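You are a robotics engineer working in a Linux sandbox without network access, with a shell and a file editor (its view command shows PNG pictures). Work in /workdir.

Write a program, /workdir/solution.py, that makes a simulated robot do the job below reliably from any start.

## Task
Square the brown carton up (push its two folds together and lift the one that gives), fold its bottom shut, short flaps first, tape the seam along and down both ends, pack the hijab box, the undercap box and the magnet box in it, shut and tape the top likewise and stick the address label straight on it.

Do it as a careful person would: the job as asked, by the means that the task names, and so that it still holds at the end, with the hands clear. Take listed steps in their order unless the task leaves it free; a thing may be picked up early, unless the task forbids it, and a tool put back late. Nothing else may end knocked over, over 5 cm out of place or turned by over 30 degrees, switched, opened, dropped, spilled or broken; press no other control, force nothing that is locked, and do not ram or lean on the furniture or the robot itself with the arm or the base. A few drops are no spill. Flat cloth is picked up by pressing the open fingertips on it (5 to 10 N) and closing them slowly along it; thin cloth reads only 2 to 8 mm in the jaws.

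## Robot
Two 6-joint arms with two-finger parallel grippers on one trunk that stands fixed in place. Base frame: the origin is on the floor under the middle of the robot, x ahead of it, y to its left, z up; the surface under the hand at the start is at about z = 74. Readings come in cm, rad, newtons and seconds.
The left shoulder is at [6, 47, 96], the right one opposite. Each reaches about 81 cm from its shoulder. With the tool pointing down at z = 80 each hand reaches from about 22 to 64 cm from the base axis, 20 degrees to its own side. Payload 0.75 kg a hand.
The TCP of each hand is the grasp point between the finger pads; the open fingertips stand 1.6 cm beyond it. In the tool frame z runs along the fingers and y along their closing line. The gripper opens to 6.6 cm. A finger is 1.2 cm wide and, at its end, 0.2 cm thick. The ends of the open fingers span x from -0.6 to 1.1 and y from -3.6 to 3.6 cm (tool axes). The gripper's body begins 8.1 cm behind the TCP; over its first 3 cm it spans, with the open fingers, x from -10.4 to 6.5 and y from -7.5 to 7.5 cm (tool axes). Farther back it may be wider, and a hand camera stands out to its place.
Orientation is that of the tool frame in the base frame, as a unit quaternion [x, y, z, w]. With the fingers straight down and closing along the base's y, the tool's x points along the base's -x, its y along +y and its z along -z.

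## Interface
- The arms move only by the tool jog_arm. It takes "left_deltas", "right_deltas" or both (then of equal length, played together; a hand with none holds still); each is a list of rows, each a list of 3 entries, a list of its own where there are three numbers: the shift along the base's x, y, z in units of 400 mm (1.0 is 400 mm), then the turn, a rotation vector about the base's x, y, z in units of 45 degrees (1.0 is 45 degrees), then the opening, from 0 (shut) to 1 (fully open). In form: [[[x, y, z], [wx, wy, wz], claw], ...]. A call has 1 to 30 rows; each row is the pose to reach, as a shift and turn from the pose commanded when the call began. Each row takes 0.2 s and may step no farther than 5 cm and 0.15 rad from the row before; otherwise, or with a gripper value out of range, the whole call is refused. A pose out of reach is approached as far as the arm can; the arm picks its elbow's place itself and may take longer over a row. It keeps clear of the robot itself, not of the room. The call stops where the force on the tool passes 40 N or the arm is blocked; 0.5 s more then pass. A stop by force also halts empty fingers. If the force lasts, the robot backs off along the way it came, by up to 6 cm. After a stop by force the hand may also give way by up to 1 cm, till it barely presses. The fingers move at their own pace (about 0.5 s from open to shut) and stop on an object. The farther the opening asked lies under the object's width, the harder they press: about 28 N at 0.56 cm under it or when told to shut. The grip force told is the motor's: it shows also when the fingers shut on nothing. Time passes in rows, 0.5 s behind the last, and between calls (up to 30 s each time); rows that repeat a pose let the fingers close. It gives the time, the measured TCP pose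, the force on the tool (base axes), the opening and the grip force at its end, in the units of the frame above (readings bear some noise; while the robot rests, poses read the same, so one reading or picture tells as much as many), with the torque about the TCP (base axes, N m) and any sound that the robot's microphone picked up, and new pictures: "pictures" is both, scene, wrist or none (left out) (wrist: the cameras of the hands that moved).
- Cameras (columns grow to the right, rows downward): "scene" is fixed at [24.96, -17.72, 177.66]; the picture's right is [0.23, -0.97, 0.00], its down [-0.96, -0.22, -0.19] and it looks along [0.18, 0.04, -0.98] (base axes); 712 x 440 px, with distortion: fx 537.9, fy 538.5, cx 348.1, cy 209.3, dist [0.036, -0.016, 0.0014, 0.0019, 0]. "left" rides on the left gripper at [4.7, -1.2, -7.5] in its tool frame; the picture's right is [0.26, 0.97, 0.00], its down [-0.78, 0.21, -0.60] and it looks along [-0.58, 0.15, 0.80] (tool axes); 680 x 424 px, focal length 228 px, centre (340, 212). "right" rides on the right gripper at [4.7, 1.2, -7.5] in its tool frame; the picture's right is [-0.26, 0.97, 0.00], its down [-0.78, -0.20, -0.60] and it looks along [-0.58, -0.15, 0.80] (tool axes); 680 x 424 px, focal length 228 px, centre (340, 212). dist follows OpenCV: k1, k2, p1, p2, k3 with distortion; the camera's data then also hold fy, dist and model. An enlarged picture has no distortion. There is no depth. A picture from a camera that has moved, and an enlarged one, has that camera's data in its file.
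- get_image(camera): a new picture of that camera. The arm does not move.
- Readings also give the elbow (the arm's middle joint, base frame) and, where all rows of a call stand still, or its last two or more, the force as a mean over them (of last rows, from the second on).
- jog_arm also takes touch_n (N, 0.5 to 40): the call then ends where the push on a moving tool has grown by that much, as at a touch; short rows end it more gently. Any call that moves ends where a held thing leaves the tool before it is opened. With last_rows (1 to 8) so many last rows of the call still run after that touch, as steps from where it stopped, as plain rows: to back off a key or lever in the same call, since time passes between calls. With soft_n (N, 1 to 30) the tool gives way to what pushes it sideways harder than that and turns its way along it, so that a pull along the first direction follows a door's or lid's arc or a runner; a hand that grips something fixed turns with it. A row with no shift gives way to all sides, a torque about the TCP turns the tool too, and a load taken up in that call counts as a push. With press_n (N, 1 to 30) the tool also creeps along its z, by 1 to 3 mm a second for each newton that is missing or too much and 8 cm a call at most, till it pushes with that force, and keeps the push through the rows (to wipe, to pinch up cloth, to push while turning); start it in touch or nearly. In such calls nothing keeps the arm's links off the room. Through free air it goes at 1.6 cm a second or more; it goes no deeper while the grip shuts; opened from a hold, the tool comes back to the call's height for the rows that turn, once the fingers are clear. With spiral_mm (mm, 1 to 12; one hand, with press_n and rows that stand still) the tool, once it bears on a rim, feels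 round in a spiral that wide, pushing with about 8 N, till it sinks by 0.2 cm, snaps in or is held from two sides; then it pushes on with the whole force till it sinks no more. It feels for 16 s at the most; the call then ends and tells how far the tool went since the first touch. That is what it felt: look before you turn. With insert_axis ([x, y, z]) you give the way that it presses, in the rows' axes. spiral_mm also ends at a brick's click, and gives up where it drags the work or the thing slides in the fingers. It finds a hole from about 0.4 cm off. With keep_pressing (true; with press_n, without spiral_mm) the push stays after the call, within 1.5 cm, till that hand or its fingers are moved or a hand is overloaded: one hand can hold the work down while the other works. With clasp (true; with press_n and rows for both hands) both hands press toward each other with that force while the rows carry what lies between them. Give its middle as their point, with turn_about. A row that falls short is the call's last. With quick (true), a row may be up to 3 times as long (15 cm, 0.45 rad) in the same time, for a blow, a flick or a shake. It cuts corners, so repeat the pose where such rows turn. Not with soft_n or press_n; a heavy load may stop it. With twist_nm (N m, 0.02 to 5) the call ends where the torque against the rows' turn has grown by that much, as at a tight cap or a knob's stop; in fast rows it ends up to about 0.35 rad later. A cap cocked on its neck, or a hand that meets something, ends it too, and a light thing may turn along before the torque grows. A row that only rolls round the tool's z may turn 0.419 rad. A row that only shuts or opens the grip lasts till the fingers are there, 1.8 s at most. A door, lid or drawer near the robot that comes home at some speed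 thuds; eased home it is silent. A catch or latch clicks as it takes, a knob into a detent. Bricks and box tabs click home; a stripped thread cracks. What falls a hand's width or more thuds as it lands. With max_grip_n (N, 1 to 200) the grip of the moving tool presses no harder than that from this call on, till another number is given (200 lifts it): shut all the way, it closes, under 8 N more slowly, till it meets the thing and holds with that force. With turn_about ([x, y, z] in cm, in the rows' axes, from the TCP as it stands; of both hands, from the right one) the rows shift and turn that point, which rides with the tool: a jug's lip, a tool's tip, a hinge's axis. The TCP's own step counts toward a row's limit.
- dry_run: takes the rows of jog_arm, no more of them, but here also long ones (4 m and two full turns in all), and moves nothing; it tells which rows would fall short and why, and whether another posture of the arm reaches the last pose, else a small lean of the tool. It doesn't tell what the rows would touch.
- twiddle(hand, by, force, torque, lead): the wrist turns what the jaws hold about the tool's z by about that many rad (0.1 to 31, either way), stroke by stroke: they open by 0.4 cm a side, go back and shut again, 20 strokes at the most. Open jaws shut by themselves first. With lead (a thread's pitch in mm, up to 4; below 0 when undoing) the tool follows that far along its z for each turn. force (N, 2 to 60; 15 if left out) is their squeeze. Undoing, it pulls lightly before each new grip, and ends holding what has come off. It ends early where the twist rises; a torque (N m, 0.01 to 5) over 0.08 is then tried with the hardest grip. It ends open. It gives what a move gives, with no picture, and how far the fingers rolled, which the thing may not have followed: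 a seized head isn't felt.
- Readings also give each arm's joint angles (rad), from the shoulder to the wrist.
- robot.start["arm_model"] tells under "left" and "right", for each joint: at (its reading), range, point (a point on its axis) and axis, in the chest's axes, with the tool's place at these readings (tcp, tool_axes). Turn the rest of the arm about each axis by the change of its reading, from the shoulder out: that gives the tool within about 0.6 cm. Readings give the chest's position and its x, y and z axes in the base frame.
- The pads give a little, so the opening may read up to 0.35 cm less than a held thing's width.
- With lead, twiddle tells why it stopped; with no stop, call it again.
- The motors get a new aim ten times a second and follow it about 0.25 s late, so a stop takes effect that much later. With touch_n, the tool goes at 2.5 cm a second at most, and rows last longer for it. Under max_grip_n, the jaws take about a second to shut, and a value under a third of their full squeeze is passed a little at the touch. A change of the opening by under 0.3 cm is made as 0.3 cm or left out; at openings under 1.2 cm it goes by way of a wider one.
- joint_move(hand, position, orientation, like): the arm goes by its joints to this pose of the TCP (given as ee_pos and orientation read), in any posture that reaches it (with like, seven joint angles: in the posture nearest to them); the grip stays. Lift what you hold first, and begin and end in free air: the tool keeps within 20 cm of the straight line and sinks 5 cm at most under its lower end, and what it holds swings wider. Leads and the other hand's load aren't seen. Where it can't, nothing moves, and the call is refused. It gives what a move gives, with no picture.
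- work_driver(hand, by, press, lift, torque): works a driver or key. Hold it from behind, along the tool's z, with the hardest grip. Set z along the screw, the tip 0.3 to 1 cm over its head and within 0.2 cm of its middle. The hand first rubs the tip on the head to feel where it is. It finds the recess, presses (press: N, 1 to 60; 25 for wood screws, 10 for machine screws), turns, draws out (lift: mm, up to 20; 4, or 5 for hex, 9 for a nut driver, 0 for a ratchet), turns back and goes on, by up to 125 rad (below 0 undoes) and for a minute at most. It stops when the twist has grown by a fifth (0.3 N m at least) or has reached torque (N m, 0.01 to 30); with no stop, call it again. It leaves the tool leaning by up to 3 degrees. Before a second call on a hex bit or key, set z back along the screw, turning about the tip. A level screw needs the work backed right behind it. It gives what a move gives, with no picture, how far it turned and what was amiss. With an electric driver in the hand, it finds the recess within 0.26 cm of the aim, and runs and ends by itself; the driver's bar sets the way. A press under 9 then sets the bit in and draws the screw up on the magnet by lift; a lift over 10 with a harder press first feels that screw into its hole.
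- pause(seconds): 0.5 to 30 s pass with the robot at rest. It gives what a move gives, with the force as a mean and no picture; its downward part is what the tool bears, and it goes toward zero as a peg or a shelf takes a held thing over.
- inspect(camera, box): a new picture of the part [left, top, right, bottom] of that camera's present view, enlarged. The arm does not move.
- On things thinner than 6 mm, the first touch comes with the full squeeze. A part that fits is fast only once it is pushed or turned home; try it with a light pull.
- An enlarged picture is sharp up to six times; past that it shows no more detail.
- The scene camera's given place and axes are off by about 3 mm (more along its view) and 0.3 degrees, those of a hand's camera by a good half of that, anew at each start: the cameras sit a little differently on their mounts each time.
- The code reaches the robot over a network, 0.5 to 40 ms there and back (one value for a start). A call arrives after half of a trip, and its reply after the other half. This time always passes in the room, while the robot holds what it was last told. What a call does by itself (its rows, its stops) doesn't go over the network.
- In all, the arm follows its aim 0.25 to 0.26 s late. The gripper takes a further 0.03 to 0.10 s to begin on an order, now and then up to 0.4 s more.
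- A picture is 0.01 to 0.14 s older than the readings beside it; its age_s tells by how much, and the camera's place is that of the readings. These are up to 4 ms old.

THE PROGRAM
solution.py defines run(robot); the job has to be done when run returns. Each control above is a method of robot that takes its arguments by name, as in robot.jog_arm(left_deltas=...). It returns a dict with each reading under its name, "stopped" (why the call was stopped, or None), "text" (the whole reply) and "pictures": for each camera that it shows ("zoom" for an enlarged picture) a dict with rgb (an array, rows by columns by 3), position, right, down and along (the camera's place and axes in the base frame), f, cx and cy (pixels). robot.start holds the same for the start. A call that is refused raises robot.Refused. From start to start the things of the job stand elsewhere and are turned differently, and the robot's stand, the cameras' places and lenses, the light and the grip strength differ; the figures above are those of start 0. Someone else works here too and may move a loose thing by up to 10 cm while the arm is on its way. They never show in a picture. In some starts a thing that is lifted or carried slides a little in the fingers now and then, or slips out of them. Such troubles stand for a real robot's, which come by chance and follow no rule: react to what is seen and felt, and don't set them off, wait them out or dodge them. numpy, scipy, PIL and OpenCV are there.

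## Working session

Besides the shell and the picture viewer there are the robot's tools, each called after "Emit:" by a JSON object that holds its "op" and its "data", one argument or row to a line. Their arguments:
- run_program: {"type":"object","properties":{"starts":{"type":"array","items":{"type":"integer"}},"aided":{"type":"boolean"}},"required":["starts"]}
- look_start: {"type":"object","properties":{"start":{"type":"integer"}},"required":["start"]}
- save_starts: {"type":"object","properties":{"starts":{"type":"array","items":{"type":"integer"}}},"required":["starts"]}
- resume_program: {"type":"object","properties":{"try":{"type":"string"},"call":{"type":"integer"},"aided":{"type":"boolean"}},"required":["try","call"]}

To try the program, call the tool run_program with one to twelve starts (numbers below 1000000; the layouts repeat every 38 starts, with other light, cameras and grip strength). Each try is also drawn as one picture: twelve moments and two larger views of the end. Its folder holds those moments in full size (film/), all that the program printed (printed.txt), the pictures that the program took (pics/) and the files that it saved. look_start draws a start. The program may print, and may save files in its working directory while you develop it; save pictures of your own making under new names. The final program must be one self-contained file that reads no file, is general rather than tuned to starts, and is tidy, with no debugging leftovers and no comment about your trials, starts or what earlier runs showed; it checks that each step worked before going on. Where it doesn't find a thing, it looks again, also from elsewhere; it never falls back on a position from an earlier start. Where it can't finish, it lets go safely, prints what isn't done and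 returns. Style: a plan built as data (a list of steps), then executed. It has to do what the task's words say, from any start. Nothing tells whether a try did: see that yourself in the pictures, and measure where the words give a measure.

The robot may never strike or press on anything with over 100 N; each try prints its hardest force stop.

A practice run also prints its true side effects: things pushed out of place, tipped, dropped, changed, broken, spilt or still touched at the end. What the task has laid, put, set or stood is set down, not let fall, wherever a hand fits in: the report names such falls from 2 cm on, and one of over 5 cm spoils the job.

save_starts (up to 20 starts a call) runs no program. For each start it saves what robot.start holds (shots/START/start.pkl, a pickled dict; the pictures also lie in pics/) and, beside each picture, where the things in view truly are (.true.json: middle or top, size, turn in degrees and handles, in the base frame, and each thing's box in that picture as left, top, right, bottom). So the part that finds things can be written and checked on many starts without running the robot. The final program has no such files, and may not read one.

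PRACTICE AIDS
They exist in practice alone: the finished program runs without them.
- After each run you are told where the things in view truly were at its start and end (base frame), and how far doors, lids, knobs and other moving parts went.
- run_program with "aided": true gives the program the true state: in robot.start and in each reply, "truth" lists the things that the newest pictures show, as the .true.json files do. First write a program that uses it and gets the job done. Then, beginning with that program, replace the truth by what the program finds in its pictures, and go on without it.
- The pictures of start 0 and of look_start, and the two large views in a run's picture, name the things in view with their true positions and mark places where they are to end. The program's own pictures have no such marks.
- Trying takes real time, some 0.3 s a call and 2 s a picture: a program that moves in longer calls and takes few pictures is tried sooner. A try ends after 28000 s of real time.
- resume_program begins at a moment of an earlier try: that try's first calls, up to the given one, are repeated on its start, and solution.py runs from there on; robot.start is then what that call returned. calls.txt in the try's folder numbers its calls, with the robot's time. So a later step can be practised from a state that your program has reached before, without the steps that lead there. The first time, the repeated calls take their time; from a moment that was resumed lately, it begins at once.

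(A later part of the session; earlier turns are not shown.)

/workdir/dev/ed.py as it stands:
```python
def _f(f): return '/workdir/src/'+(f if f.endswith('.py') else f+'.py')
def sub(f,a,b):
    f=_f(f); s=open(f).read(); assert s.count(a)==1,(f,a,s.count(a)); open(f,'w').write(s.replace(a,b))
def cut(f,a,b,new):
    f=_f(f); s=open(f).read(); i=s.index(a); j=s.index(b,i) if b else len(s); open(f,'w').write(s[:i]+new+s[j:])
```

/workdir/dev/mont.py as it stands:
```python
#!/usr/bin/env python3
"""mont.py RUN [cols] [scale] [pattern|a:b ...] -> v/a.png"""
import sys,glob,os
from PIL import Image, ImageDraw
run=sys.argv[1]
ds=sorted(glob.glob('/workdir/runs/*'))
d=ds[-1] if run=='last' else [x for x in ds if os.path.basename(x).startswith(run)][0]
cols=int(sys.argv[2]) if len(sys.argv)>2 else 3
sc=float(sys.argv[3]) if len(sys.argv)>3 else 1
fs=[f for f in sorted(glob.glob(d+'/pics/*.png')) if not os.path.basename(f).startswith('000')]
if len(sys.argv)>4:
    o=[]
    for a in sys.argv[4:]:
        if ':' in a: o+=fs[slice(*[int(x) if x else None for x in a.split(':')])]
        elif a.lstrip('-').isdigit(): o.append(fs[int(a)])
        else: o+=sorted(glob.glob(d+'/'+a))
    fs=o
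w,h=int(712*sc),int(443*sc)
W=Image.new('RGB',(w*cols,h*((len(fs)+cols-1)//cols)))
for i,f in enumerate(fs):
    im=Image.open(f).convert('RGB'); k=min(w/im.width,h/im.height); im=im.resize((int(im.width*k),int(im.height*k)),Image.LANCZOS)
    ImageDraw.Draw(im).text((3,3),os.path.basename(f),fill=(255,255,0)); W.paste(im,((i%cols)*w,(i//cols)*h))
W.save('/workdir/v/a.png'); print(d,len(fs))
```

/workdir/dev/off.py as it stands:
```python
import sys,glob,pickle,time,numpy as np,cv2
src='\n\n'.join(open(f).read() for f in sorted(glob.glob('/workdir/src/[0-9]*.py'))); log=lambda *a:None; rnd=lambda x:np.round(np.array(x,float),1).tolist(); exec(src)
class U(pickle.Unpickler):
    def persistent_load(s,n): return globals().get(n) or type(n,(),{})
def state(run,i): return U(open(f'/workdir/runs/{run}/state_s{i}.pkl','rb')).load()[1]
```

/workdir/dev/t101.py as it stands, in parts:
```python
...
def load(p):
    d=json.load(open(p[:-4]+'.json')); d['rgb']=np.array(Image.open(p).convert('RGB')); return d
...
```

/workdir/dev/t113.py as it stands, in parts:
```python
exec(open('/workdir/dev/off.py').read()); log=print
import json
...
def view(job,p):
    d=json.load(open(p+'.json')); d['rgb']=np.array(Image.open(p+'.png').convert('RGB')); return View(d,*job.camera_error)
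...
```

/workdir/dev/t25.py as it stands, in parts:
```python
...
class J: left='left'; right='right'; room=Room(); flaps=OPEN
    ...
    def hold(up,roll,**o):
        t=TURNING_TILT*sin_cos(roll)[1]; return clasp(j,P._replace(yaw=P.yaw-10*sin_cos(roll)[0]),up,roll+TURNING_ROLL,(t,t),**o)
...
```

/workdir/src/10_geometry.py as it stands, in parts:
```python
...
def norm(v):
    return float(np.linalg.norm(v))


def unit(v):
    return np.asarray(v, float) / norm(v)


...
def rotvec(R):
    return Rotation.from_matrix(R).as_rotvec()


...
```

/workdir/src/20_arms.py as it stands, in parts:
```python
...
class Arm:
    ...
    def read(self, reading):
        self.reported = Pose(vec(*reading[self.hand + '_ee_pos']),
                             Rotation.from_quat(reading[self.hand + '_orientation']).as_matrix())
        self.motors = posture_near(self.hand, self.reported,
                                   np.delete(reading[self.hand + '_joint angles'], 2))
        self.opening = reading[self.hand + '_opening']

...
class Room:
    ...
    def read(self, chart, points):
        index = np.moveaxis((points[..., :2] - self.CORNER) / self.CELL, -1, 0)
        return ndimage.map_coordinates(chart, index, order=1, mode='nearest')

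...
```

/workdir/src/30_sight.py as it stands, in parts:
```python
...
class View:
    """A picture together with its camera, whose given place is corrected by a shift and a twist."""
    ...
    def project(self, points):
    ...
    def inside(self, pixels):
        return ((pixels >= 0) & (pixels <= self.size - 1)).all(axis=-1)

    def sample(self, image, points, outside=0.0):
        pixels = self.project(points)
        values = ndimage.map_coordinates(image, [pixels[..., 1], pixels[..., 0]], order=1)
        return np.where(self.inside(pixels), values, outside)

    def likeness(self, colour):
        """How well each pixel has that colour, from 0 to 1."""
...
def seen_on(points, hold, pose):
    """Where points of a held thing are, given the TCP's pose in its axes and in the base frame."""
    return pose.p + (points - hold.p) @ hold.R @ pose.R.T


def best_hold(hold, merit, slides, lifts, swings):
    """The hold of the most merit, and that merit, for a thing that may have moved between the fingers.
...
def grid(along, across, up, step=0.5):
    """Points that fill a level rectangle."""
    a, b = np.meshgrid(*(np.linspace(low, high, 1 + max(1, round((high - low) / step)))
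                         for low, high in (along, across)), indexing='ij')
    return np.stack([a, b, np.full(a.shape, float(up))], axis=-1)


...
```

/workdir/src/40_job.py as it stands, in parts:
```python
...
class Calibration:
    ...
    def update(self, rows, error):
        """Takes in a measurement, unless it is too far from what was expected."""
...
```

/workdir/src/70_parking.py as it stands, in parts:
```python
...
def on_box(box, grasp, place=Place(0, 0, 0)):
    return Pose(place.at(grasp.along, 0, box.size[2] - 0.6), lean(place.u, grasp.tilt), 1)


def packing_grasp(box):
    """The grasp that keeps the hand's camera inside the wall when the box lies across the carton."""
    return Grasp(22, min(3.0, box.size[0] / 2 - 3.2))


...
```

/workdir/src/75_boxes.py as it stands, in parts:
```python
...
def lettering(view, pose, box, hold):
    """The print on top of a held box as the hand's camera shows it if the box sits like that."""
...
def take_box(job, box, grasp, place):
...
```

```bash
cd /workdir; for d in runs/18[0-9]_* runs/19[0-2]_*; do awk -v d=$d '/^>>/{s=$2} /^XX/{ if ($0 ~ /arm stopped/) {n=index($0,"move:"); m=match($0,/\((left|right) hand\)[^(]*/); print d, "step",s, substr($0,m,60), substr($0,n,90)}}' $d/log.txt 2>/dev/null; done | sed 's/the force on the tool passed its limit//; s/runs\///' | cut -c1-170; sed -n '/^def choose_parking/,/^def keep_room/p' src/75_boxes.py; sed -n '/^def keep_room/,$p' src/75_boxes.py | head -20; sed -n '1,/^def choose_parking/p' src/75_boxes.py
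```

```text
185_start33 step 4 XX call 212 Trouble('the arm stopped (a pose was out of reac move:436 < move_carton:1679 < shift_carton:1780 < fold_short_flaps:1804
185_start33 step 4 (left hand):  at 42 N  move:436 < move_carton:1679 < shift_carton:1780 < fold_short_flaps:1804
185_start33 step 4 (left hand):  at 43 N  move:436 < move_carton:1679 < shift_carton:1780 < fold_short_flaps:1804
185_start33 step 4 (left hand):  at 42 N  move:436 < move_carton:1679 < shift_carton:1780 < fold_short_flaps:1804
188_start45 step 10 (left hand):  at 43 N  move:436 < bend_long_flaps:1905 < spread_long_flaps:1940
188_start75 step 12 (left hand):  at 50 N  move:436 < settle:454 < take_box:2593 < pack:2753
188_start75 step 12 (left hand):  at 45 N  move:436 < settle:454 < take_box:2593 < pack:2753
188_start75 step 12 (left hand):  at 40 N  move:436 < settle:454 < take_box:2593 < pack:2753
188_start75 step 12 (left hand):  at 47 N  move:436 < settle:454 < take_box:2593 < pack:2753
190_start100 step 10 (left hand):  at 40 N  move:436 < settle:454 < bend_long_flaps:1914 < spread_long_flaps:1950
190_start104 step 2 (right hand):  at 40 N move:436 < touch_down:463 < raise_fold:1621 < square_up:1671
190_start76 step 18 (left hand): the held thing left the tool; the commanded pos move:436 < go:441 < take_label:2825 < label_carton:2897
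192_start125 step 6 XX call 310 Trouble('the arm stopped (a pose was out of reac move:436 < _sweep:515 < travel:534 < move_carton:1693 < shift_carton:1798
192_start131 step 2 (right hand):  at 42 N move:436 < go:441 < raise_fold:1638 < square_up:1672
192_start131 step 2 (right hand):  at 48 N move:436 < _sweep:515 < travel:534 < slide_flat_carton:1580 < square_up:1671
192_start131 step 2 (right hand):  at 52 N move:436 < _sweep:515 < travel:534 < slide_flat_carton:1580 < square_up:1671
192_start131 step 2 (right hand):  at 40 N move:436 < _sweep:515 < travel:534 < slide_flat_carton:1580 < square_up:1671
def choose_parking(job, boxes):
    """Chooses the places for the work on the carton. Gives the moves of boxes that they call for."""
    standing = [job.standing] if job.rim else standing_places(job)
    for margin in (1, 0):
        flipping = [job.flipping] if job.rim == UPRIGHT else flipping_places(job, 0.7 + 0.8 * margin)
        for job.flipping, job.standing in itertools.product(flipping, standing):
            moves = Parking(job, boxes, margin).plan()
            if moves is not None:
                return moves
    raise Trouble('there is no room for the boxes beside the carton')


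def boxes_stayed(job):
    """Looks for the boxes, and tells whether they are where they were left, out of the way."""
    noted, needed = dict(job.boxes), needed_points(job)
    find_boxes(job)
    return all(job.boxes[box].near(place, 2, 20) and block_distance(job.room.blocks[box.name], needed).min() > 0.2
               for box, place in noted.items())


def make_room(job):
    """Brings the boxes out of the way of the work on the carton, and within reach to be packed."""
    find_boxes(job)
    for _ in range(7):
        stuck = [box for box, place in job.boxes.items()
                 if not any(possible_grasps(job, box, place, MOVABLE[1:]))]
        nudging = next(filter(None, (nudging_plan(job, box) for box in stuck)), None)
        if nudging:
            nudge_box(job, *nudging)
            find_boxes(job)
            continue
        moves = choose_parking(job, [box for box in job.boxes if box not in stuck])
        for box, grasp, start, goal in moves:
            take_box(job, box, grasp, start)
            set_box_down(job, goal)
        if (not moves or boxes_stayed(job)) and not stuck:
            return
        if not moves and job.rim is None:
            slide_flat_carton(job)
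            find_boxes(job)
    raise Trouble('a box is out of reach')


def keep_room(job):
def keep_room(job):
    if not boxes_stayed(job):
        make_room(job)


def packing_path(job, box, hold, level):
    """The held box's way down into the middle of the carton, where it lies across it.

    The hand leans as far as it must to reach, so that the box lands on its near lower edge.
    """
    place, half = job.carton, box.size[1] / 2

    def pose(way, up):
        for angle in range(0, 41):
            axes = turn(-place.n, angle) @ way.axes
            edge = place.at(-half + 0.22 * min(max(angle - 17, 0), up * 3), 0, level + up)
            leaning = holding_at(hold, edge + half * turn(-place.n, angle) @ place.u, axes)
            if slack('left', leaning) > 3.6:
                break
        return leaning
# --------------------------------------------------------------------------------------------
# Moving and packing the boxes
# --------------------------------------------------------------------------------------------

BOX_WEIGHT, BOX_GRIP = 1.0, 20
FLOOR = 0.35


# A box in the left hand: the TCP's pose in its axes, where it stood, and how its top looked then.
Load = namedtuple('Load', 'box hold origin lettering')


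def high_over(pose, hand='left'):
    """The pose above, from which the hand and its box pass over the label on its feeder."""
    return within_reach(hand, moved(pose, (FEEDER_HEIGHT + 3.5) * Z), 3.2)


def holds_box(job, box):
    return abs(job.left.opening - box.size[1] + 0.1) < 0.45


def look_closely(job, box, place, doubt):
    """The box's place as the left hand's camera sees it, if it is still about there.

    That camera tells the place along the box, whose ends it sees at a slant, only within a doubt.
    """
    seen = fit_box(job.wrist_view(job.left), box, place, doubt, 18)
    if not seen:
        return None
    along, across, _ = place.local(seen[0].at())
    if abs(along) > doubt or not seen[0].near(place.shifted(along), 1.2 + doubt / 3, 15):
        return None
    return place.shifted(np.clip(along, -0.4, 0.4), across)._replace(yaw=seen[0].yaw)


def hover_over(job, box, grasp, place):
    """Brings the open left hand over a box. Gives the box's place as the hand sees it."""
    body, arm, pose = job.body, job.left, on_box(box, grasp, place)
    for doubt in (1.8, 4):
        body.reach(arm, high_over(pose), pose)
        body.go(arm, moved(pose, 4.5 * Z), speed=2.5)
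        body.settle(arm)
        seen = look_closely(job, box, place, doubt)
        if seen:
            return seen
        body.go(arm, high_over(pose))
        find_box(job, box)
        if not job.boxes[box].near(place, 0.8, 6):
            break
    raise Trouble(f'the {box.name} is no longer where it was')


def lettering(view, pose, box, hold):
    """The print on top of a held box as the hand's camera shows it if the box sits like that."""
    length, width, height = box.size
    points = seen_on(grid((-length / 2, length / 2), (0.6 - width / 2, width / 2 - 0.6), height, 0.15), hold, pose)
    light = view.sample(view.light, points)
    pattern = ((ndimage.gaussian_filter(light, 1.2) - ndimage.gaussian_filter(light, 4))
               * ndimage.minimum_filter(view.inside(view.project(points)), 9))
    return pattern / (norm(pattern) + 1e-6)


def take_box(job, box, grasp, place):
    body, arm, place = job.body, job.left, hover_over(job, box, grasp, place)
    pose = on_box(box, grasp, place)
    body.go(arm, moved(pose, 3 * Z), speed=1)
    body.settle(arm)
    body.go(arm, pose, speed=1)
    if arm.lag()[2] < -0.9:
        body.go(arm, high_over(pose))
        raise Trouble(f'the fingers do not get round the {box.name}')
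    body.go(arm, Pose(grip=0), hold=7, max_grip_n=BOX_GRIP)
    hold = Pose(place.local(arm.pose.p) * (1, 0, 1), on_box(box, grasp).R)
    corners = np.vstack(cuboid(box.size)[1:])
    arm.carry(-hold.p @ hold.R, BOX_WEIGHT, (box.size[2] / 2 * Z - hold.p) @ hold.R, (corners - hold.p) @ hold.R)
    del job.room.blocks[box.name]
    job.held = Load(box, hold, place, lettering(job.wrist_view(arm), arm.pose, box, hold))
    body.go(arm, high_over(arm.goal), speed=1.2, may_stop=True)
    if not holds_box(job, box):
        raise Trouble(f'the {box.name} does not come up')


def hold_now(job):
    """The TCP's pose in the axes of the held box, which may have slid between the fingers."""
    (box, hold, _, before), arm = job.held, job.left
    if not holds_box(job, box):
        raise Trouble(f'the {box.name} has slipped out of the fingers')
    view = job.wrist_view(arm)

    def merit(other):
        change = norm(other.p - hold.p) + 6 * norm(rotvec(other.R @ hold.R.T))
        return float((lettering(view, arm.pose, box, other) * before).sum()) - 0.03 * change

    seen, match = best_hold(hold, merit, np.arange(-2.4, 2.5, 0.4), (0, 0.3, 0.6, 0.9), range(-28, 29, 4))
    log('   hold_now', box.name, rnd(seen.p - hold.p), rnd(np.degrees(rotvec(seen.R @ hold.R.T))[1]), round(match, 2))
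    return seen if match > 0.4 else hold


def holding_at(hold, base, axes):
    """The pose that gives the held box these axes, with the middle of its base at a point."""
    return Pose(base + axes @ hold.p, axes @ hold.R)


def let_go(job):
    job.left.empty()
    job.held = None
    job.body.go(job.left, job.left.pose, Pose(grip=1), hold=4)


def set_box_down(job, goal):
    body, arm, box = job.body, job.left, job.held.box
    pose = holding_at(job.held.hold, goal.at(), goal.axes)
    body.reach(arm, high_over(pose), pose)
    pose = holding_at(hold_now(job), goal.at(), goal.axes)
    body.go(arm, moved(pose, 5 * Z), speed=2)
    body.settle(arm)
    body.go(arm, moved(pose, -0.5 * Z), speed=1)
    let_go(job)
    note_box(job, box, goal)
    body.go(arm, high_over(arm.goal), speed=2)


def nudge_box(job, arm, pose, nudge):
    body, end, way = job.body, moved(pose, nudge.shift), unit(nudge.shift)
    job.stand_clear(arms=[other for other in body.arms if other is not arm])
    body.reach(arm, high_over(pose, arm.hand), pose, end)
    body.go(arm, moved(pose, 4 * Z))
    body.settle(arm)
    body.go(arm, pose, speed=1)
    if arm.lag()[2] > -0.9:
        body.go(arm, Pose(push=-nudge.press * Z), end._replace(push=-nudge.press * Z + 2 * way), speed=0.8)
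    body.go(arm, Pose(push=ZERO), high_over(moved(arm.goal, -way), arm.hand)._replace(push=ZERO), speed=2)


def choose_parking(job, boxes):
```

```bash
cd /workdir; ls runs/192_start127/pics | grep png | sed -n 14,40p | tr '\n' ' '; grep -h hold_now runs/18[5-9]_*/log.txt runs/19[0-2]_*/log.txt | awk '{print $2,$4,$5,$6,$7,$8}' | awk '{gsub(/[\[\],]/,""); if ($2>0.7||$2<-0.7||$6<0.7) print}' | tr '\n' ';'; grep -h hold_now runs/18[5-9]_*/log.txt runs/19[0-2]_*/log.txt | wc -l
```

```text
058_zoom.png 063_scene.png 066_scene.png 068_scene.png 070_scene.png 071_zoom.png 072_scene.png 073_zoom.png 074_scene.png 075_zoom.png 077_scene.png 079_scene.png 080_zoom.png 082_scene.png 083_zoom.png 085_scene.png 086_zoom.png 092_left.png 098_left.png 103_left.png 113_left.png 119_left.png 122_left.png 132_left.png 138_left.png 143_left.png 152_scene.png hijab -0.0 0.0 -0.1 0.4 0.66;hijab -0.2 0.0 0.1 -0.7 0.56;hijab -0.3 0.0 0.4 1.1 0.51;hijab 0.0 0.0 0.0 -0.8 0.45;undercap 0.1 0.0 0.4 2.0 0.68;hijab 0.1 0.0 -0.1 0.0 0.69;magnet -0.8 0.0 0.1 -7.8 0.74;undercap 0.2 0.0 -0.3 -4.5 0.62;hijab -0.3 0.0 0.2 0.8 0.63;hijab 0.0 0.0 0.1 -0.6 0.58;undercap 0.4 0.0 -0.2 -2.4 0.51;hijab 0.1 0.0 -0.1 -0.2 0.57;undercap 0.0 0.0 0.0 -0.2 0.69;hijab -0.2 0.0 0.2 -1.0 0.62;undercap 0.2 0.0 -0.0 -4.0 0.59;hijab -0.0 0.0 -0.0 2.1 0.68;hijab -0.2 0.0 0.4 2.3 0.62;hijab 0.0 0.0 -0.1 -3.4 0.58;magnet -0.0 0.0 -0.1 -5.7 0.68;hijab -1.2 0.0 0.1 -3.1 0.52;undercap -3.2 0.0 1.9 17.7 0.51;magnet -0.1 0.0 -0.8 -11.5 0.53;hijab -0.0 0.0 -0.1 -0.2 0.53;hijab 0.0 0.0 0.0 -0.4 0.56;magnet -0.7 0.0 -0.1 12.7 0.65;hijab 0.2 0.0 0.0 -1.5 0.68;undercap 1.5 0.0 -0.5 0.3 0.51;hijab 0.1 0.0 -0.0 0.2 0.51;undercap -0.3 0.0 0.2 -0.0 0.68;magnet 0.6 0.0 -0.2 -3.9 0.69;undercap -0.2 0.0 0.2 20.1 0.65;magnet -0.1 0.0 0.1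 -3.1 0.49;hijab -0.3 0.0 0.3 0.9 0.55;hijab 0.3 0.0 -0.1 -1.4 0.57;hijab 0.0 0.0 -0.0 -0.2 0.68;hijab 0.1 0.0 -0.1 -1.9 0.56;undercap 0.1 0.0 0.1 -2.4 0.49;hijab 0.4 0.0 -0.3 -2.6 0.5;undercap 0.0 0.0 0.0 0.3 0.58;hijab -0.2 0.0 0.2 -0.1 0.57;hijab -0.1 0.0 0.0 -0.0 0.58;magnet 0.3 0.0 0.0 -4.1 0.68;hijab 0.2 0.0 0.0 -1.7 0.69;undercap 0.2 0.0 -0.1 -4.1 0.67;hijab -0.0 0.0 -0.1 -1.4 0.49;magnet 0.2 0.0 -0.4 -3.4 0.65;hijab -0.0 0.0 -0.1 -0.6 0.42;undercap -0.3 0.0 0.3 -0.1 0.65;undercap 0.4 0.0 -0.2 -4.3 0.66;magnet -0.1 0.0 0.1 -2.3 0.49;hijab -0.1 0.0 0.1 0.1 0.57;hijab 0.1 0.0 -0.1 -2.0 0.56;undercap -0.1 0.0 -0.0 -3.0 0.68;hijab -0.2 0.0 0.2 0.1 0.48;undercap -0.2 0.0 0.2 0.7 0.57;magnet -2.1 0.0 0.9 -27.2 0.39;hijab 0.0 0.0 0.0 -0.0 0.63;hijab 0.2 0.0 -0.1 -2.5 0.62;undercap -0.2 0.0 0.4 2.3 0.68;undercap 0.1 0.0 -0.3 -2.2 0.69;undercap -0.1 0.0 0.2 6.3 0.62;magnet -0.3 0.0 0.3 0.2 0.69;hijab -0.1 0.0 0.0 -0.1 0.67;undercap -0.1 0.0 0.1 -0.8 0.54;magnet 0.4 0.0 -0.2 -1.3 0.68;undercap 0.1 0.0 -0.1 -4.0 0.67;hijab 0.1 0.0 -0.0 -0.3 0.6;hijab 0.1 0.0 -0.1 -1.3 0.65;undercap 0.3 0.0 -0.2 -4.1 0.66;hijab -0.0 0.0 0.0 -2.4 0.5;hijab -0.1 0.0 -0.0 -0.5 0.65;undercap 0.2 0.0 -0.1 -3.6 0.67;hijab 0.1 0.0 0.1 0.7 0.53;undercap 0.1 0.0 0.1 -0.4 0.56;hijab -0.1 0.0 -0.0 -0.9 0.62;undercap -0.1 0.0 0.1 0.3 0.66;magnet 0.0 0.0 0.0 -3.1 0.62;magnet 0.0 0.0 -0.1 -3.9 0.67;hijab 0.1 0.0 -0.0 -1.0 0.65;hijab -0.2 0.0 0.2 0.0 0.69;magnet 0.1 0.0 -0.3 -2.9 0.63;hijab 0.0 0.0 -0.0 -2.1 0.65;hijab -0.1 0.0 0.2 -0.8 0.47;undercap 1.7 0.0 -0.0 -0.1 0.65;hijab -0.7 0.0 0.2 -3.0 0.37;magnet 0.2 0.0 -0.3 -7.0 0.66;hijab 0.0 0.0 0.1 0.7 0.66;undercap -0.0 0.0 0.1 -0.0 0.62;magnet -0.2 0.0 1.6 7.6 0.59;hijab 0.5 0.0 0.4 7.0 0.54;undercap 0.2 0.0 -0.1 -2.4 0.55;magnet 0.3 0.0 -0.3 -5.4 0.64;hijab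 0.8 0.0 -0.0 1.8 0.53;205
```

```bash
cd /workdir; python dev/mont.py 192_start127 3 0.75 pics/092_left.png pics/098_left.png pics/103_left.png
```

```text
/workdir/runs/192_start127 3
```

View /workdir/v/a.png

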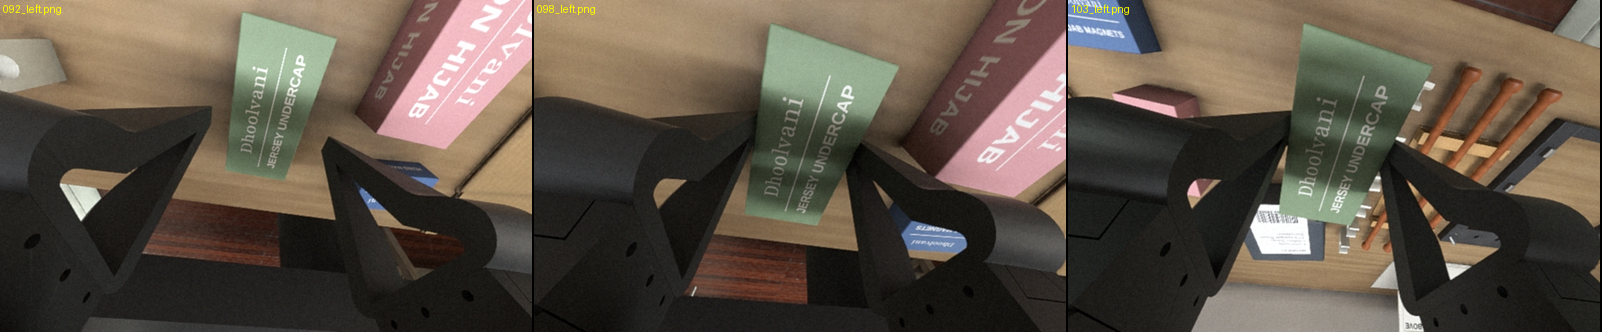

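```bash
cd /workdir; grep -l boxpics dev/*.py; cat $(grep -l boxpics dev/*.py | tail -2)
```

```text
dev/t79.py
dev/t81.py
exec(open('/workdir/dev/load.py').read())
import os
_st={}
def ltool(s,f):
    if s not in _st:
        st=start(s); c=st['pictures']['left']
        p=vec(*st['left_ee_pos']); R=Rotation.from_quat(st['left_orientation']).as_matrix()
        _st[s]={'position':(vec(*c['position'])-p)@R, **{k:vec(*c[k])@R for k in ('right','down','along')}}
    c=pic(f); c.update(_st[s]); return View(c)
if __name__=='__main__':
    out=[]
    for d in sorted(glob.glob('/workdir/runs/1[0-4][0-9]_*')+glob.glob('/workdir/runs/09*')):
        s=int(d.split('start')[1])
        for f in sorted(glob.glob(d+'/pics/*_left.png')):
            if f.endswith('000_left.png'): continue
            v=ltool(s,f); pts=np.array([(x,y,z) for x in (-1,0,1) for y in (-1.5,0,1.5) for z in (-0.6,)])
            for b in BOXES:
                sh=(v.sample(v.likeness(b.colour),pts)>0.5).mean()
                pts2=np.array([(0,y,1.0) for y in (-3.4,3.4)])
                if sh>0.6 and v.likeness(b.colour).mean()>0.06: out.append((s,f,b.name)); print(f[14:],b.name,round(v.likeness(b.colour).mean(),2),end='; ')
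    pickle.dump(out,open('/workdir/dev/boxpics.pkl','wb'))
exec(open('/workdir/dev/t79.py').read().split("if __name__")[0])
pics=pickle.load(open('/workdir/dev/boxpics.pkl','rb'))+[(0,'/workdir/runs/146_start0/pics/537_left.png','hijab box')]
G=list(itertools.product((-1.5,0,1.5),(0,1),(-3,-1.5,0,1.5,3)))
for b in BOXES:
  print(b.name)
  for s,f,n in pics:
    if n!=b.name or int(f.split('/')[-1][:3])<370 or f[14:17]<'122': continue
    h0=on_box(b,packing_grasp(b)); h0=h0._replace(p=h0.p-TABLE*Z)
    h=seen_hold(ltool(s,f),Pose(ZERO,np.eye(3)),h0,b.colour,[np.vstack(cuboid(b.size))],G)
    print(f[14:].replace('/pics','')[:-9],h and (np.round(h.p-h0.p,1)[[0,2]].tolist(),round(np.degrees(rotvec(h.R@h0.R.T))[1])),end='; ')
```

```bash
cd /workdir/dev; cat > t114.py <<'E'
exec(open('/workdir/dev/off.py').read())
import json
from PIL import Image
def tool_view(f):
    d=json.load(open(f[:-4]+'.json')); d['rgb']=np.array(Image.open(f).convert('RGB'))
    right,along=unit((0.26,0.97,0)),unit((-0.58,0.15,0.8))
    d.update(position=(4.7,-1.2,-7.5),right=right,along=along,down=np.cross(along,right)); return View(d)
P0=Pose(ZERO,np.eye(3))
def new_lettering(view,pose,box,hold):
    length, width, height = box.size
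    points = seen_on(grid((-length / 2, length / 2), (0.6 - width / 2, width / 2 - 0.6), height, 0.15), hold, pose)
    light = view.sample(view.light, points)
    pattern = (np.clip(ndimage.gaussian_filter(light, 1.2) - ndimage.gaussian_filter(light, 4), -0.05, 0.05)
               * ndimage.minimum_filter(view.inside(view.project(points)), 9))
    return pattern / (norm(pattern) + 1e-6)
def now(fn,a,b,box,hold):
    before=fn(a,P0,box,hold)
    def merit(o): return float((fn(b,P0,box,o)*before).sum())-0.03*(norm(o.p-hold.p)+6*norm(rotvec(o.R@hold.R.T)))
    s,m=best_hold(hold,merit,np.arange(-2.4,2.5,0.4),(0,0.3,0.6,0.9),range(-28,29,4))
    return rnd([*(s.p-hold.p)[[0,2]],np.degrees(rotvec(s.R@hold.R.T))[1]]),round(m,2)
def H(box,g): h=on_box(box,g); return h._replace(p=h.p-TABLE*Z)
D='/workdir/runs/192_start127/pics/'
pairs=[(D+'098_left.png',D+'103_left.png',UNDERCAP,Grasp(0,0))]
for d in sorted(glob.glob('/workdir/runs/19[02]_*')):
    fs=[f for f in sorted(glob.glob(d+'/pics/*_left.png')) if int(f.split('/')[-1].split('_')[0])>400]; first={}
    for f in fs:
        v=tool_view(f)
        for b in BOXES:
            pts=np.array([(x,y,-0.6) for x in (-1,0,1) for y in (-1.9,0,1.9)])
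            if (v.sample(v.likeness(b.colour),pts)>0.5).mean()>0.7:
                if b in first: pairs.append((first[b],f,b,packing_grasp(b)))
                else: first[b]=f
print(len(pairs))
for a,b,box,g in pairs[:1]+pairs[1::2]:
    va,vb=tool_view(a),tool_view(b); h=H(box,g); o,n=now(lettering,va,vb,box,h),now(new_lettering,va,vb,box,h)
    print(b[14:].replace('/pics','')[:-9],box.name[0],o,n,'<<<' if np.abs(np.subtract(o[0],n[0])/(1,1,8)).max()>0.5 else '')
E
timeout 280 python t114.py
```

```text
57
192_start127/103 u ([1.7, 0.2, 0.0], np.float64(0.66)) ([1.7, 0.1, 0.0], np.float64(0.55)) 
190_start100/500 h ([-0.0, 0.0, 0.2], np.float64(0.64)) ([-0.0, 0.0, 0.1], np.float64(0.65)) 
190_start100/548 m ([0.0, 0.1, -0.8], np.float64(0.76)) ([-0.0, 0.1, -1.3], np.float64(0.71)) 
190_start101/520 u ([-0.1, 0.1, -2.1], np.float64(0.63)) ([-0.1, 0.1, -2.4], np.float64(0.56)) 
190_start104/479 h ([-0.0, 0.0, 0.0], np.float64(0.55)) ([-0.0, 0.0, 0.0], np.float64(0.54)) 
190_start111/507 h ([0.0, 0.1, -2.5], np.float64(0.62)) ([0.0, -0.0, 0.0], np.float64(0.75)) 
190_start111/556 m ([-0.0, -0.0, -0.3], np.float64(0.75)) ([-0.1, -0.0, -0.4], np.float64(0.61)) 
190_start113/524 u ([-0.0, 0.0, -0.1], np.float64(0.75)) ([-0.1, 0.1, -0.0], np.float64(0.72)) 
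190_start62/530 h ([-0.0, 0.0, 0.0], np.float64(0.9)) ([-0.0, 0.0, -0.0], np.float64(0.89)) 
190_start62/579 m ([-0.1, -0.0, -6.2], np.float64(0.73)) ([-0.0, -0.0, -6.1], np.float64(0.79)) 
190_start75/501 u ([-0.1, 0.1, -1.7], np.float64(0.66)) ([-0.3, 0.1, -3.1], np.float64(0.6)) 
190_start76/515 h ([0.0, 0.1, 2.2], np.float64(0.94)) ([0.0, 0.1, 2.1], np.float64(0.94)) 
190_start76/553 h ([-0.0, -0.0, -0.1], np.float64(0.37)) ([-0.1, 0.0, -0.5], np.float64(0.37)) 
190_start90/461 h ([-0.0, 0.1, -0.2], np.float64(0.7)) ([-0.0, 0.0, 0.1], np.float64(0.77)) 
190_start90/513 m ([-0.0, 0.0, 0.0], np.float64(0.92)) ([-0.0, 0.0, -0.0], np.float64(0.84)) 
190_start90/539 m ([-0.0, -0.0, -1.1], np.float64(0.84)) ([-0.1, -0.0, 0.1], np.float64(0.79)) 
190_start92/524 h ([-0.0, 0.0, 0.2], np.float64(0.81)) ([-0.0, 0.0, 0.3], np.float64(0.8)) 
190_start92/573 m ([0.0, 0.0, -0.0], np.float64(0.78)) ([0.1, 0.0, 0.0], np.float64(0.65)) 
192_start114/520 u ([0.0, 0.0, -0.5], np.float64(0.64)) ([0.0, 0.0, -0.5], np.float64(0.61)) 
192_start116/460 h ([0.0, 0.1, -1.3], np.float64(0.64)) ([-0.0, 0.0, 0.0], np.float64(0.69)) 
192_start118/443 h ([-0.0, 0.0, 0.1], np.float64(0.6)) ([0.0, 0.0, 0.5], np.float64(0.58)) 
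192_start118/493 m ([-0.0, 0.0, -0.7], np.float64(0.87)) ([0.0, 0.0, -0.6], np.float64(0.82)) 
192_start120/510 u ([0.0, 0.1, -0.9], np.float64(0.65)) ([-0.0, 0.0, -0.4], np.float64(0.61)) 
192_start123/546 h ([-0.0, 0.0, 0.2], np.float64(0.76)) ([-0.0, 0.0, 0.0], np.float64(0.73)) 
192_start123/590 u ([-0.2, 0.5, -0.1], np.float64(0.78)) ([-0.2, 0.5, 0.0], np.float64(0.72)) 
192_start124/468 h ([0.0, 0.0, 0.0], np.float64(0.72)) ([-0.0, 0.0, 0.1], np.float64(0.74)) 
192_start124/520 m ([0.1, -0.0, -1.7], np.float64(0.85)) ([0.0, 0.0, -1.7], np.float64(0.79)) 
192_start129/505 u ([0.2, -0.0, 0.1], np.float64(0.57)) ([0.2, 0.0, -0.3], np.float64(0.59)) 
192_start132/483 u ([0.0, 0.0, 0.1], np.float64(0.9)) ([0.0, 0.0, -0.2], np.float64(0.89)) 
```

```bash
cd /workdir/dev; cat > t115.py <<'E'
exec(open('/workdir/dev/t114.py').read().split("pairs=[")[0])
a,b=tool_view(D+'098_left.png'),tool_view(D+'103_left.png'); h=H(UNDERCAP,Grasp(0,0))
before=lettering(a,P0,UNDERCAP,h)
print([(round(s,1),round(float((lettering(b,P0,UNDERCAP,Pose(h.p+(s,0,0),h.R))*before).sum()),2)) for s in np.arange(-2.4,2.5,0.4)])
im=np.hstack([before,lettering(b,P0,UNDERCAP,h),lettering(b,P0,UNDERCAP,Pose(h.p+(1.7,0,0),h.R))]); im=np.clip(128+im*1500,0,255).astype(np.uint8)
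cv2.imwrite('/workdir/v/a.png',cv2.resize(im,None,fx=6,fy=6))
E
python t115.py
```

```text
[(np.float64(-2.4), 0.28), (np.float64(-2.0), 0.39), (np.float64(-1.6), 0.36), (np.float64(-1.2), 0.23), (np.float64(-0.8), 0.03), (np.float64(-0.4), 0.04), (np.float64(-0.0), 0.33), (np.float64(0.4), 0.33), (np.float64(0.8), 0.17), (np.float64(1.2), 0.29), (np.float64(1.6), 0.64), (np.float64(2.0), 0.6), (np.float64(2.4), 0.09)]
```

View /workdir/v/a.png

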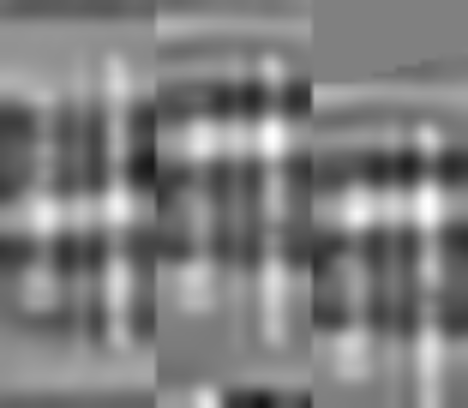

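```bash
cd /workdir/dev; python - <<'E'
s=open('t114.py').read()
a=s.index("    light = view.sample(view.light, points)"); b=s.index("    return pattern / (norm")
s=s[:a]+'''    inside = ndimage.minimum_filter(view.inside(view.project(points)), 9)
    layers = [view.sample(image, points) for image in (view.light, view.depth)]
    layers = [np.clip(ndimage.gaussian_filter(layer, 0.8) - ndimage.gaussian_filter(layer, wide), -most, most) * inside
              for layer, wide, most in zip(layers, (2, 4), (0.04, 0.04))]
    pattern = np.array([layer / (norm(layer) + 1e-6) for layer in layers])
'''+s[b:]
s=s.replace("round(m,2)","float(round(m,2))").replace("pairs[1::2]","pairs[2::2]")
open('t114.py','w').write(s)
E
timeout 280 python t114.py
```

```text
57
192_start127/103 u ([1.7, 0.2, 0.0], 0.66) ([0.0, -0.0, 0.1], 0.58) <<<
190_start100/524 u ([0.1, -0.0, 0.7], 0.79) ([-0.0, 0.0, 0.0], 0.92) 
190_start101/493 h ([-0.0, 0.0, -0.7], 0.58) ([-0.0, 0.0, -0.1], 0.86) 
190_start101/546 m ([0.1, 0.1, -3.9], 0.72) ([0.1, 0.1, -4.4], 0.72) 
190_start104/505 u ([0.0, 0.1, -1.4], 0.76) ([-0.0, 0.0, -0.0], 0.87) 
190_start111/532 u ([0.0, 0.0, -0.6], 0.85) ([0.0, 0.0, -0.4], 0.92) 
190_start113/500 h ([-0.1, 0.0, 0.0], 0.52) ([0.0, 0.0, -0.5], 0.87) 
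190_start113/549 m ([-0.2, 0.1, -1.6], 0.77) ([-0.0, 0.0, -0.6], 0.86) 
190_start62/555 u ([-0.1, 0.1, 0.0], 0.87) ([-0.0, 0.0, -0.2], 0.95) 
190_start75/477 h ([-0.0, 0.0, 0.0], 0.59) ([-0.0, 0.0, -0.0], 0.88) 
190_start75/525 m ([0.0, -0.0, -0.3], 0.82) ([-0.0, 0.0, 0.0], 0.92) 
190_start76/548 h ([-0.0, -0.1, -0.0], 0.88) ([0.0, -0.1, 1.4], 0.76) 
190_start76/578 u ([0.1, 0.1, -2.3], 0.49) ([0.1, 0.1, -1.7], 0.74) 
190_start90/485 u ([0.0, 0.1, -1.4], 0.76) ([-0.0, 0.0, -0.3], 0.79) 
190_start90/531 m ([-0.1, -0.0, 0.0], 0.99) ([-0.0, -0.1, 0.5], 0.98) 
190_start90/557 m ([-0.1, -0.2, 0.0], 0.98) ([-0.1, -0.2, 0.3], 0.97) 
190_start92/549 u ([-0.0, 0.0, -0.0], 0.78) ([-0.0, 0.0, 0.0], 0.94) 
192_start114/495 h ([0.7, -0.1, 4.0], 0.46) ([-0.0, 0.0, 0.0], 0.72) <<<
192_start114/544 m ([-0.0, 0.0, -0.8], 0.66) ([-0.0, 0.0, 0.2], 0.9) 
192_start116/485 u ([0.0, 0.1, -1.8], 0.71) ([0.0, 0.0, -1.0], 0.82) 
192_start118/467 u ([0.1, -0.0, -0.3], 0.77) ([0.0, 0.0, -0.1], 0.89) 
192_start120/485 h ([-0.0, -0.0, 0.4], 0.5) ([-0.0, 0.0, 0.4], 0.71) 
192_start120/536 m ([0.1, 0.1, -4.0], 0.61) ([0.0, 0.1, -2.7], 0.72) 
192_start123/585 u ([0.1, 0.4, -0.5], 0.96) ([0.1, 0.4, -0.5], 0.96) 
192_start123/614 m ([-0.0, 0.3, -0.3], 0.72) ([0.1, 0.2, 0.3], 0.86) 
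192_start124/494 u ([0.0, 0.0, -0.0], 0.87) ([0.0, 0.0, -0.4], 0.94) 
192_start129/480 h ([-0.0, 0.0, 0.8], 0.69) ([-0.0, 0.0, 0.1], 0.85) 
192_start132/459 h ([0.1, 0.2, -5.0], 0.56) ([-0.0, 0.0, 0.0], 0.76) <<<
192_start132/508 m ([-0.0, 0.0, 0.0], 0.95) ([-0.0, 0.0, 0.0], 0.97) 
```

```bash
cd /workdir/dev; python - <<'E'
from ed import *
cut('75_boxes','def lettering(','def take_box(','''def lettering(view, pose, box, hold):
    """The print on top of a held box as the hand's camera shows it if the box sits like that.

    Only fine changes of brightness count, since the hand's shadow wanders over the box.
    """
    length, width, height = box.size
    points = seen_on(grid((-length / 2, length / 2), (0.6 - width / 2, width / 2 - 0.6), height, 0.15), hold, pose)
    inside, layers = ndimage.minimum_filter(view.inside(view.project(points)), 9), []
    for image, coarsest in ((view.light, 2), (view.depth, 4)):
        values = view.sample(image, points)
        detail = ndimage.gaussian_filter(values, 0.8) - ndimage.gaussian_filter(values, coarsest)
        detail = np.clip(detail, -0.04, 0.04) * inside
        layers.append(detail / (norm(detail) + 1e-6))
    return np.array(layers) / math.sqrt(2)


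''')
E
grep -n 'hold_now' ../runs/18[5-9]_*/log.txt ../runs/19[0-2]_*/log.txt | grep -E '17\.7|20\.1|12\.7|-27\.2|-11\.5' | cut -c9-; cat > t116.py <<'E'
s=open('/workdir/dev/t114.py').read().replace("'/workdir/runs/19[02]_*'","'/workdir/runs/'+sys.argv[1]").replace("pairs[:1]+pairs[2::2]","pairs[1:]").replace(">400",">300").replace("o,n=now(lettering,va,vb,box,h),now(new_lettering,va,vb,box,h)","o=n=now(lettering,va,vb,box,h)").replace(",o,n,'<<<'",",o,'<<<'")
exec(s)
E
```

```text
188_start45/log.txt:11:   hold_now undercap box [-3.2, 0.0, 1.9] 17.7 0.51
188_start50/log.txt:15:   hold_now magnet box [-0.1, 0.0, -0.8] -11.5 0.53
188_start54/log.txt:19:   hold_now magnet box [-0.7, 0.0, -0.1] 12.7 0.65
188_start75/log.txt:11:   hold_now undercap box [-0.2, 0.0, 0.2] 20.1 0.65
190_start76/log.txt:174:   hold_now magnet box [-2.1, 0.0, 0.9] -27.2 0.39
```

```bash
cd /workdir/dev; sed -i 's/">300"/">60"/' t116.py; for r in 188_start45 188_start75 190_start76; do timeout 100 python t116.py $r | head -12 | cut -c1-70 | tr '\n' ';'; echo; done
```

```text
11;188_start45/104 h ([-0.0, -0.0, -0.3], 0.79) ;188_start45/124 u ([-0.0, 0.0, 0.0], 0.86) ;188_start45/169 u ([2.0, 0.5, -0.0], 0.51) ;188_start45/174 u ([0.9, 0.2, 8.7], 0.53) ;188_start45/505 h ([1.2, 0.5, -10.2], 0.39) ;188_start45/509 h ([1.5, 0.3, -11.2], 0.34) ;188_start45/532 u ([1.2, 0.3, -6.9], 0.5) ;188_start45/537 u ([1.2, 0.3, -7.2], 0.49) ;188_start45/557 m ([0.6, 0.2, -12.0], 0.69) ;188_start45/561 m ([0.4, 0.1, -15.4], 0.69) ;
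6;188_start75/122 u ([0.0, -0.0, 0.1], 0.71) ;188_start75/143 m ([0.0, -0.0, 0.0], 0.94) ;188_start75/161 h ([0.0, -0.0, -0.1], 0.72) ;188_start75/483 h ([0.6, 0.2, -8.9], 0.3) ;188_start75/487 h ([0.6, 0.3, -8.4], 0.28) ;
10;190_start76/103 m ([-0.0, -0.0, -0.2], 0.96) ;190_start76/125 u ([0.0, -0.0, 0.0], 0.94) ;190_start76/506 h ([0.5, -0.2, 14.0], 0.15) ;190_start76/515 h ([0.1, -0.0, 19.1], 0.11) ;190_start76/548 h ([0.3, -0.1, 13.1], 0.14) ;190_start76/553 h ([-0.8, -0.1, -0.6], 0.13) ;190_start76/573 u ([1.6, 0.6, -15.6], 0.76) ;190_start76/578 u ([1.6, 0.6, -15.1], 0.76) ;190_start76/598 m ([1.1, 0.1, -13.4], 0.84) ;
```

```bash
cd /workdir; sed -n '/^def packing_path/,$p' src/75_boxes.py
```

```text
def packing_path(job, box, hold, level):
    """The held box's way down into the middle of the carton, where it lies across it.

    The hand leans as far as it must to reach, so that the box lands on its near lower edge.
    """
    place, half = job.carton, box.size[1] / 2

    def pose(way, up):
        for angle in range(0, 41):
            axes = turn(-place.n, angle) @ way.axes
            edge = place.at(-half + 0.22 * min(max(angle - 17, 0), up * 3), 0, level + up)
            leaning = holding_at(hold, edge + half * turn(-place.n, angle) @ place.u, axes)
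            if slack('left', leaning) > 3.6:
                break
        return leaning

    paths = [[pose(way, up) for up in np.linspace(20 - level, 0, 9)]
             for way in place._replace(yaw=place.yaw - 90).both_ways()]
    paths.sort(key=lambda path: abs(path[-1].R[:, 2] @ place.u))
    return max(paths, key=lambda path: min(-0.02, best_posture('left', path)[1]))


def packing_grasps(job, box):
    """The grasps that take a box to be packed, each with its way round. The last may brush a flap."""
    best, carton = packing_grasp(box), job.room.blocks['carton']
    for spare, tilt, along, way in itertools.product((0.1, -0.8), (0, -4, 4), (0, 0.6, -0.6),
                                                     job.boxes[box].both_ways()):
        grasp = Grasp(best.tilt + tilt, best.along + along)
        pose = on_box(box, grasp, way)
        if (block_distance(carton, descent_points(pose)).min() > spare
                and can_reach(job, pose, [box.name, 'carton'], 0.1)):
            yield grasp, way


def pack(job, box):
    """Lays a box across the middle of the carton, on the boxes that are in it."""
    body, arm = job.body, job.left
    level = FLOOR + sum(other.size[2] for other in BOXES if other not in job.boxes)
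    for _ in range(3):
        shift_carton(job, job.standing, 2.5, 7)
        find_box(job, box)
        grasps = take(1, packing_grasps(job, box))
        if grasps:
            break
        make_room(job)
    else:
        raise Trouble(f'the hand cannot take the {box.name} to pack it')
    take_box(job, box, *grasps[0])
    body.reach(arm, *packing_path(job, box, job.held.hold, level))
    confirm_carton(job)
    hold = hold_now(job)
    if not same_hold(hold, job.held.hold, 1.8, 15):
        raise Trouble(f'the {box.name} has slid in the fingers')
    path = packing_path(job, box, hold, level)
    body.go(arm, *path[:3], speed=1.5)
    body.settle(arm, times=2)
    body.go(arm, *path[3:], moved(path[-1], -0.4 * Z), speed=0.8)
    let_go(job)
    body.go(arm, *path[-2::-1], speed=1.5)
    across = job.carton._replace(yaw=job.carton.yaw + 90)
    seen, _ = job.find(f'{box.name} in the carton', lambda view: fit_box(view, box, across, 3, 15, level),
                       across.at(up=level), 12)
    log('   packed', rnd(job.carton.local(seen.at())), round(seen.yaw - across.yaw))
    del job.boxes[box]
```

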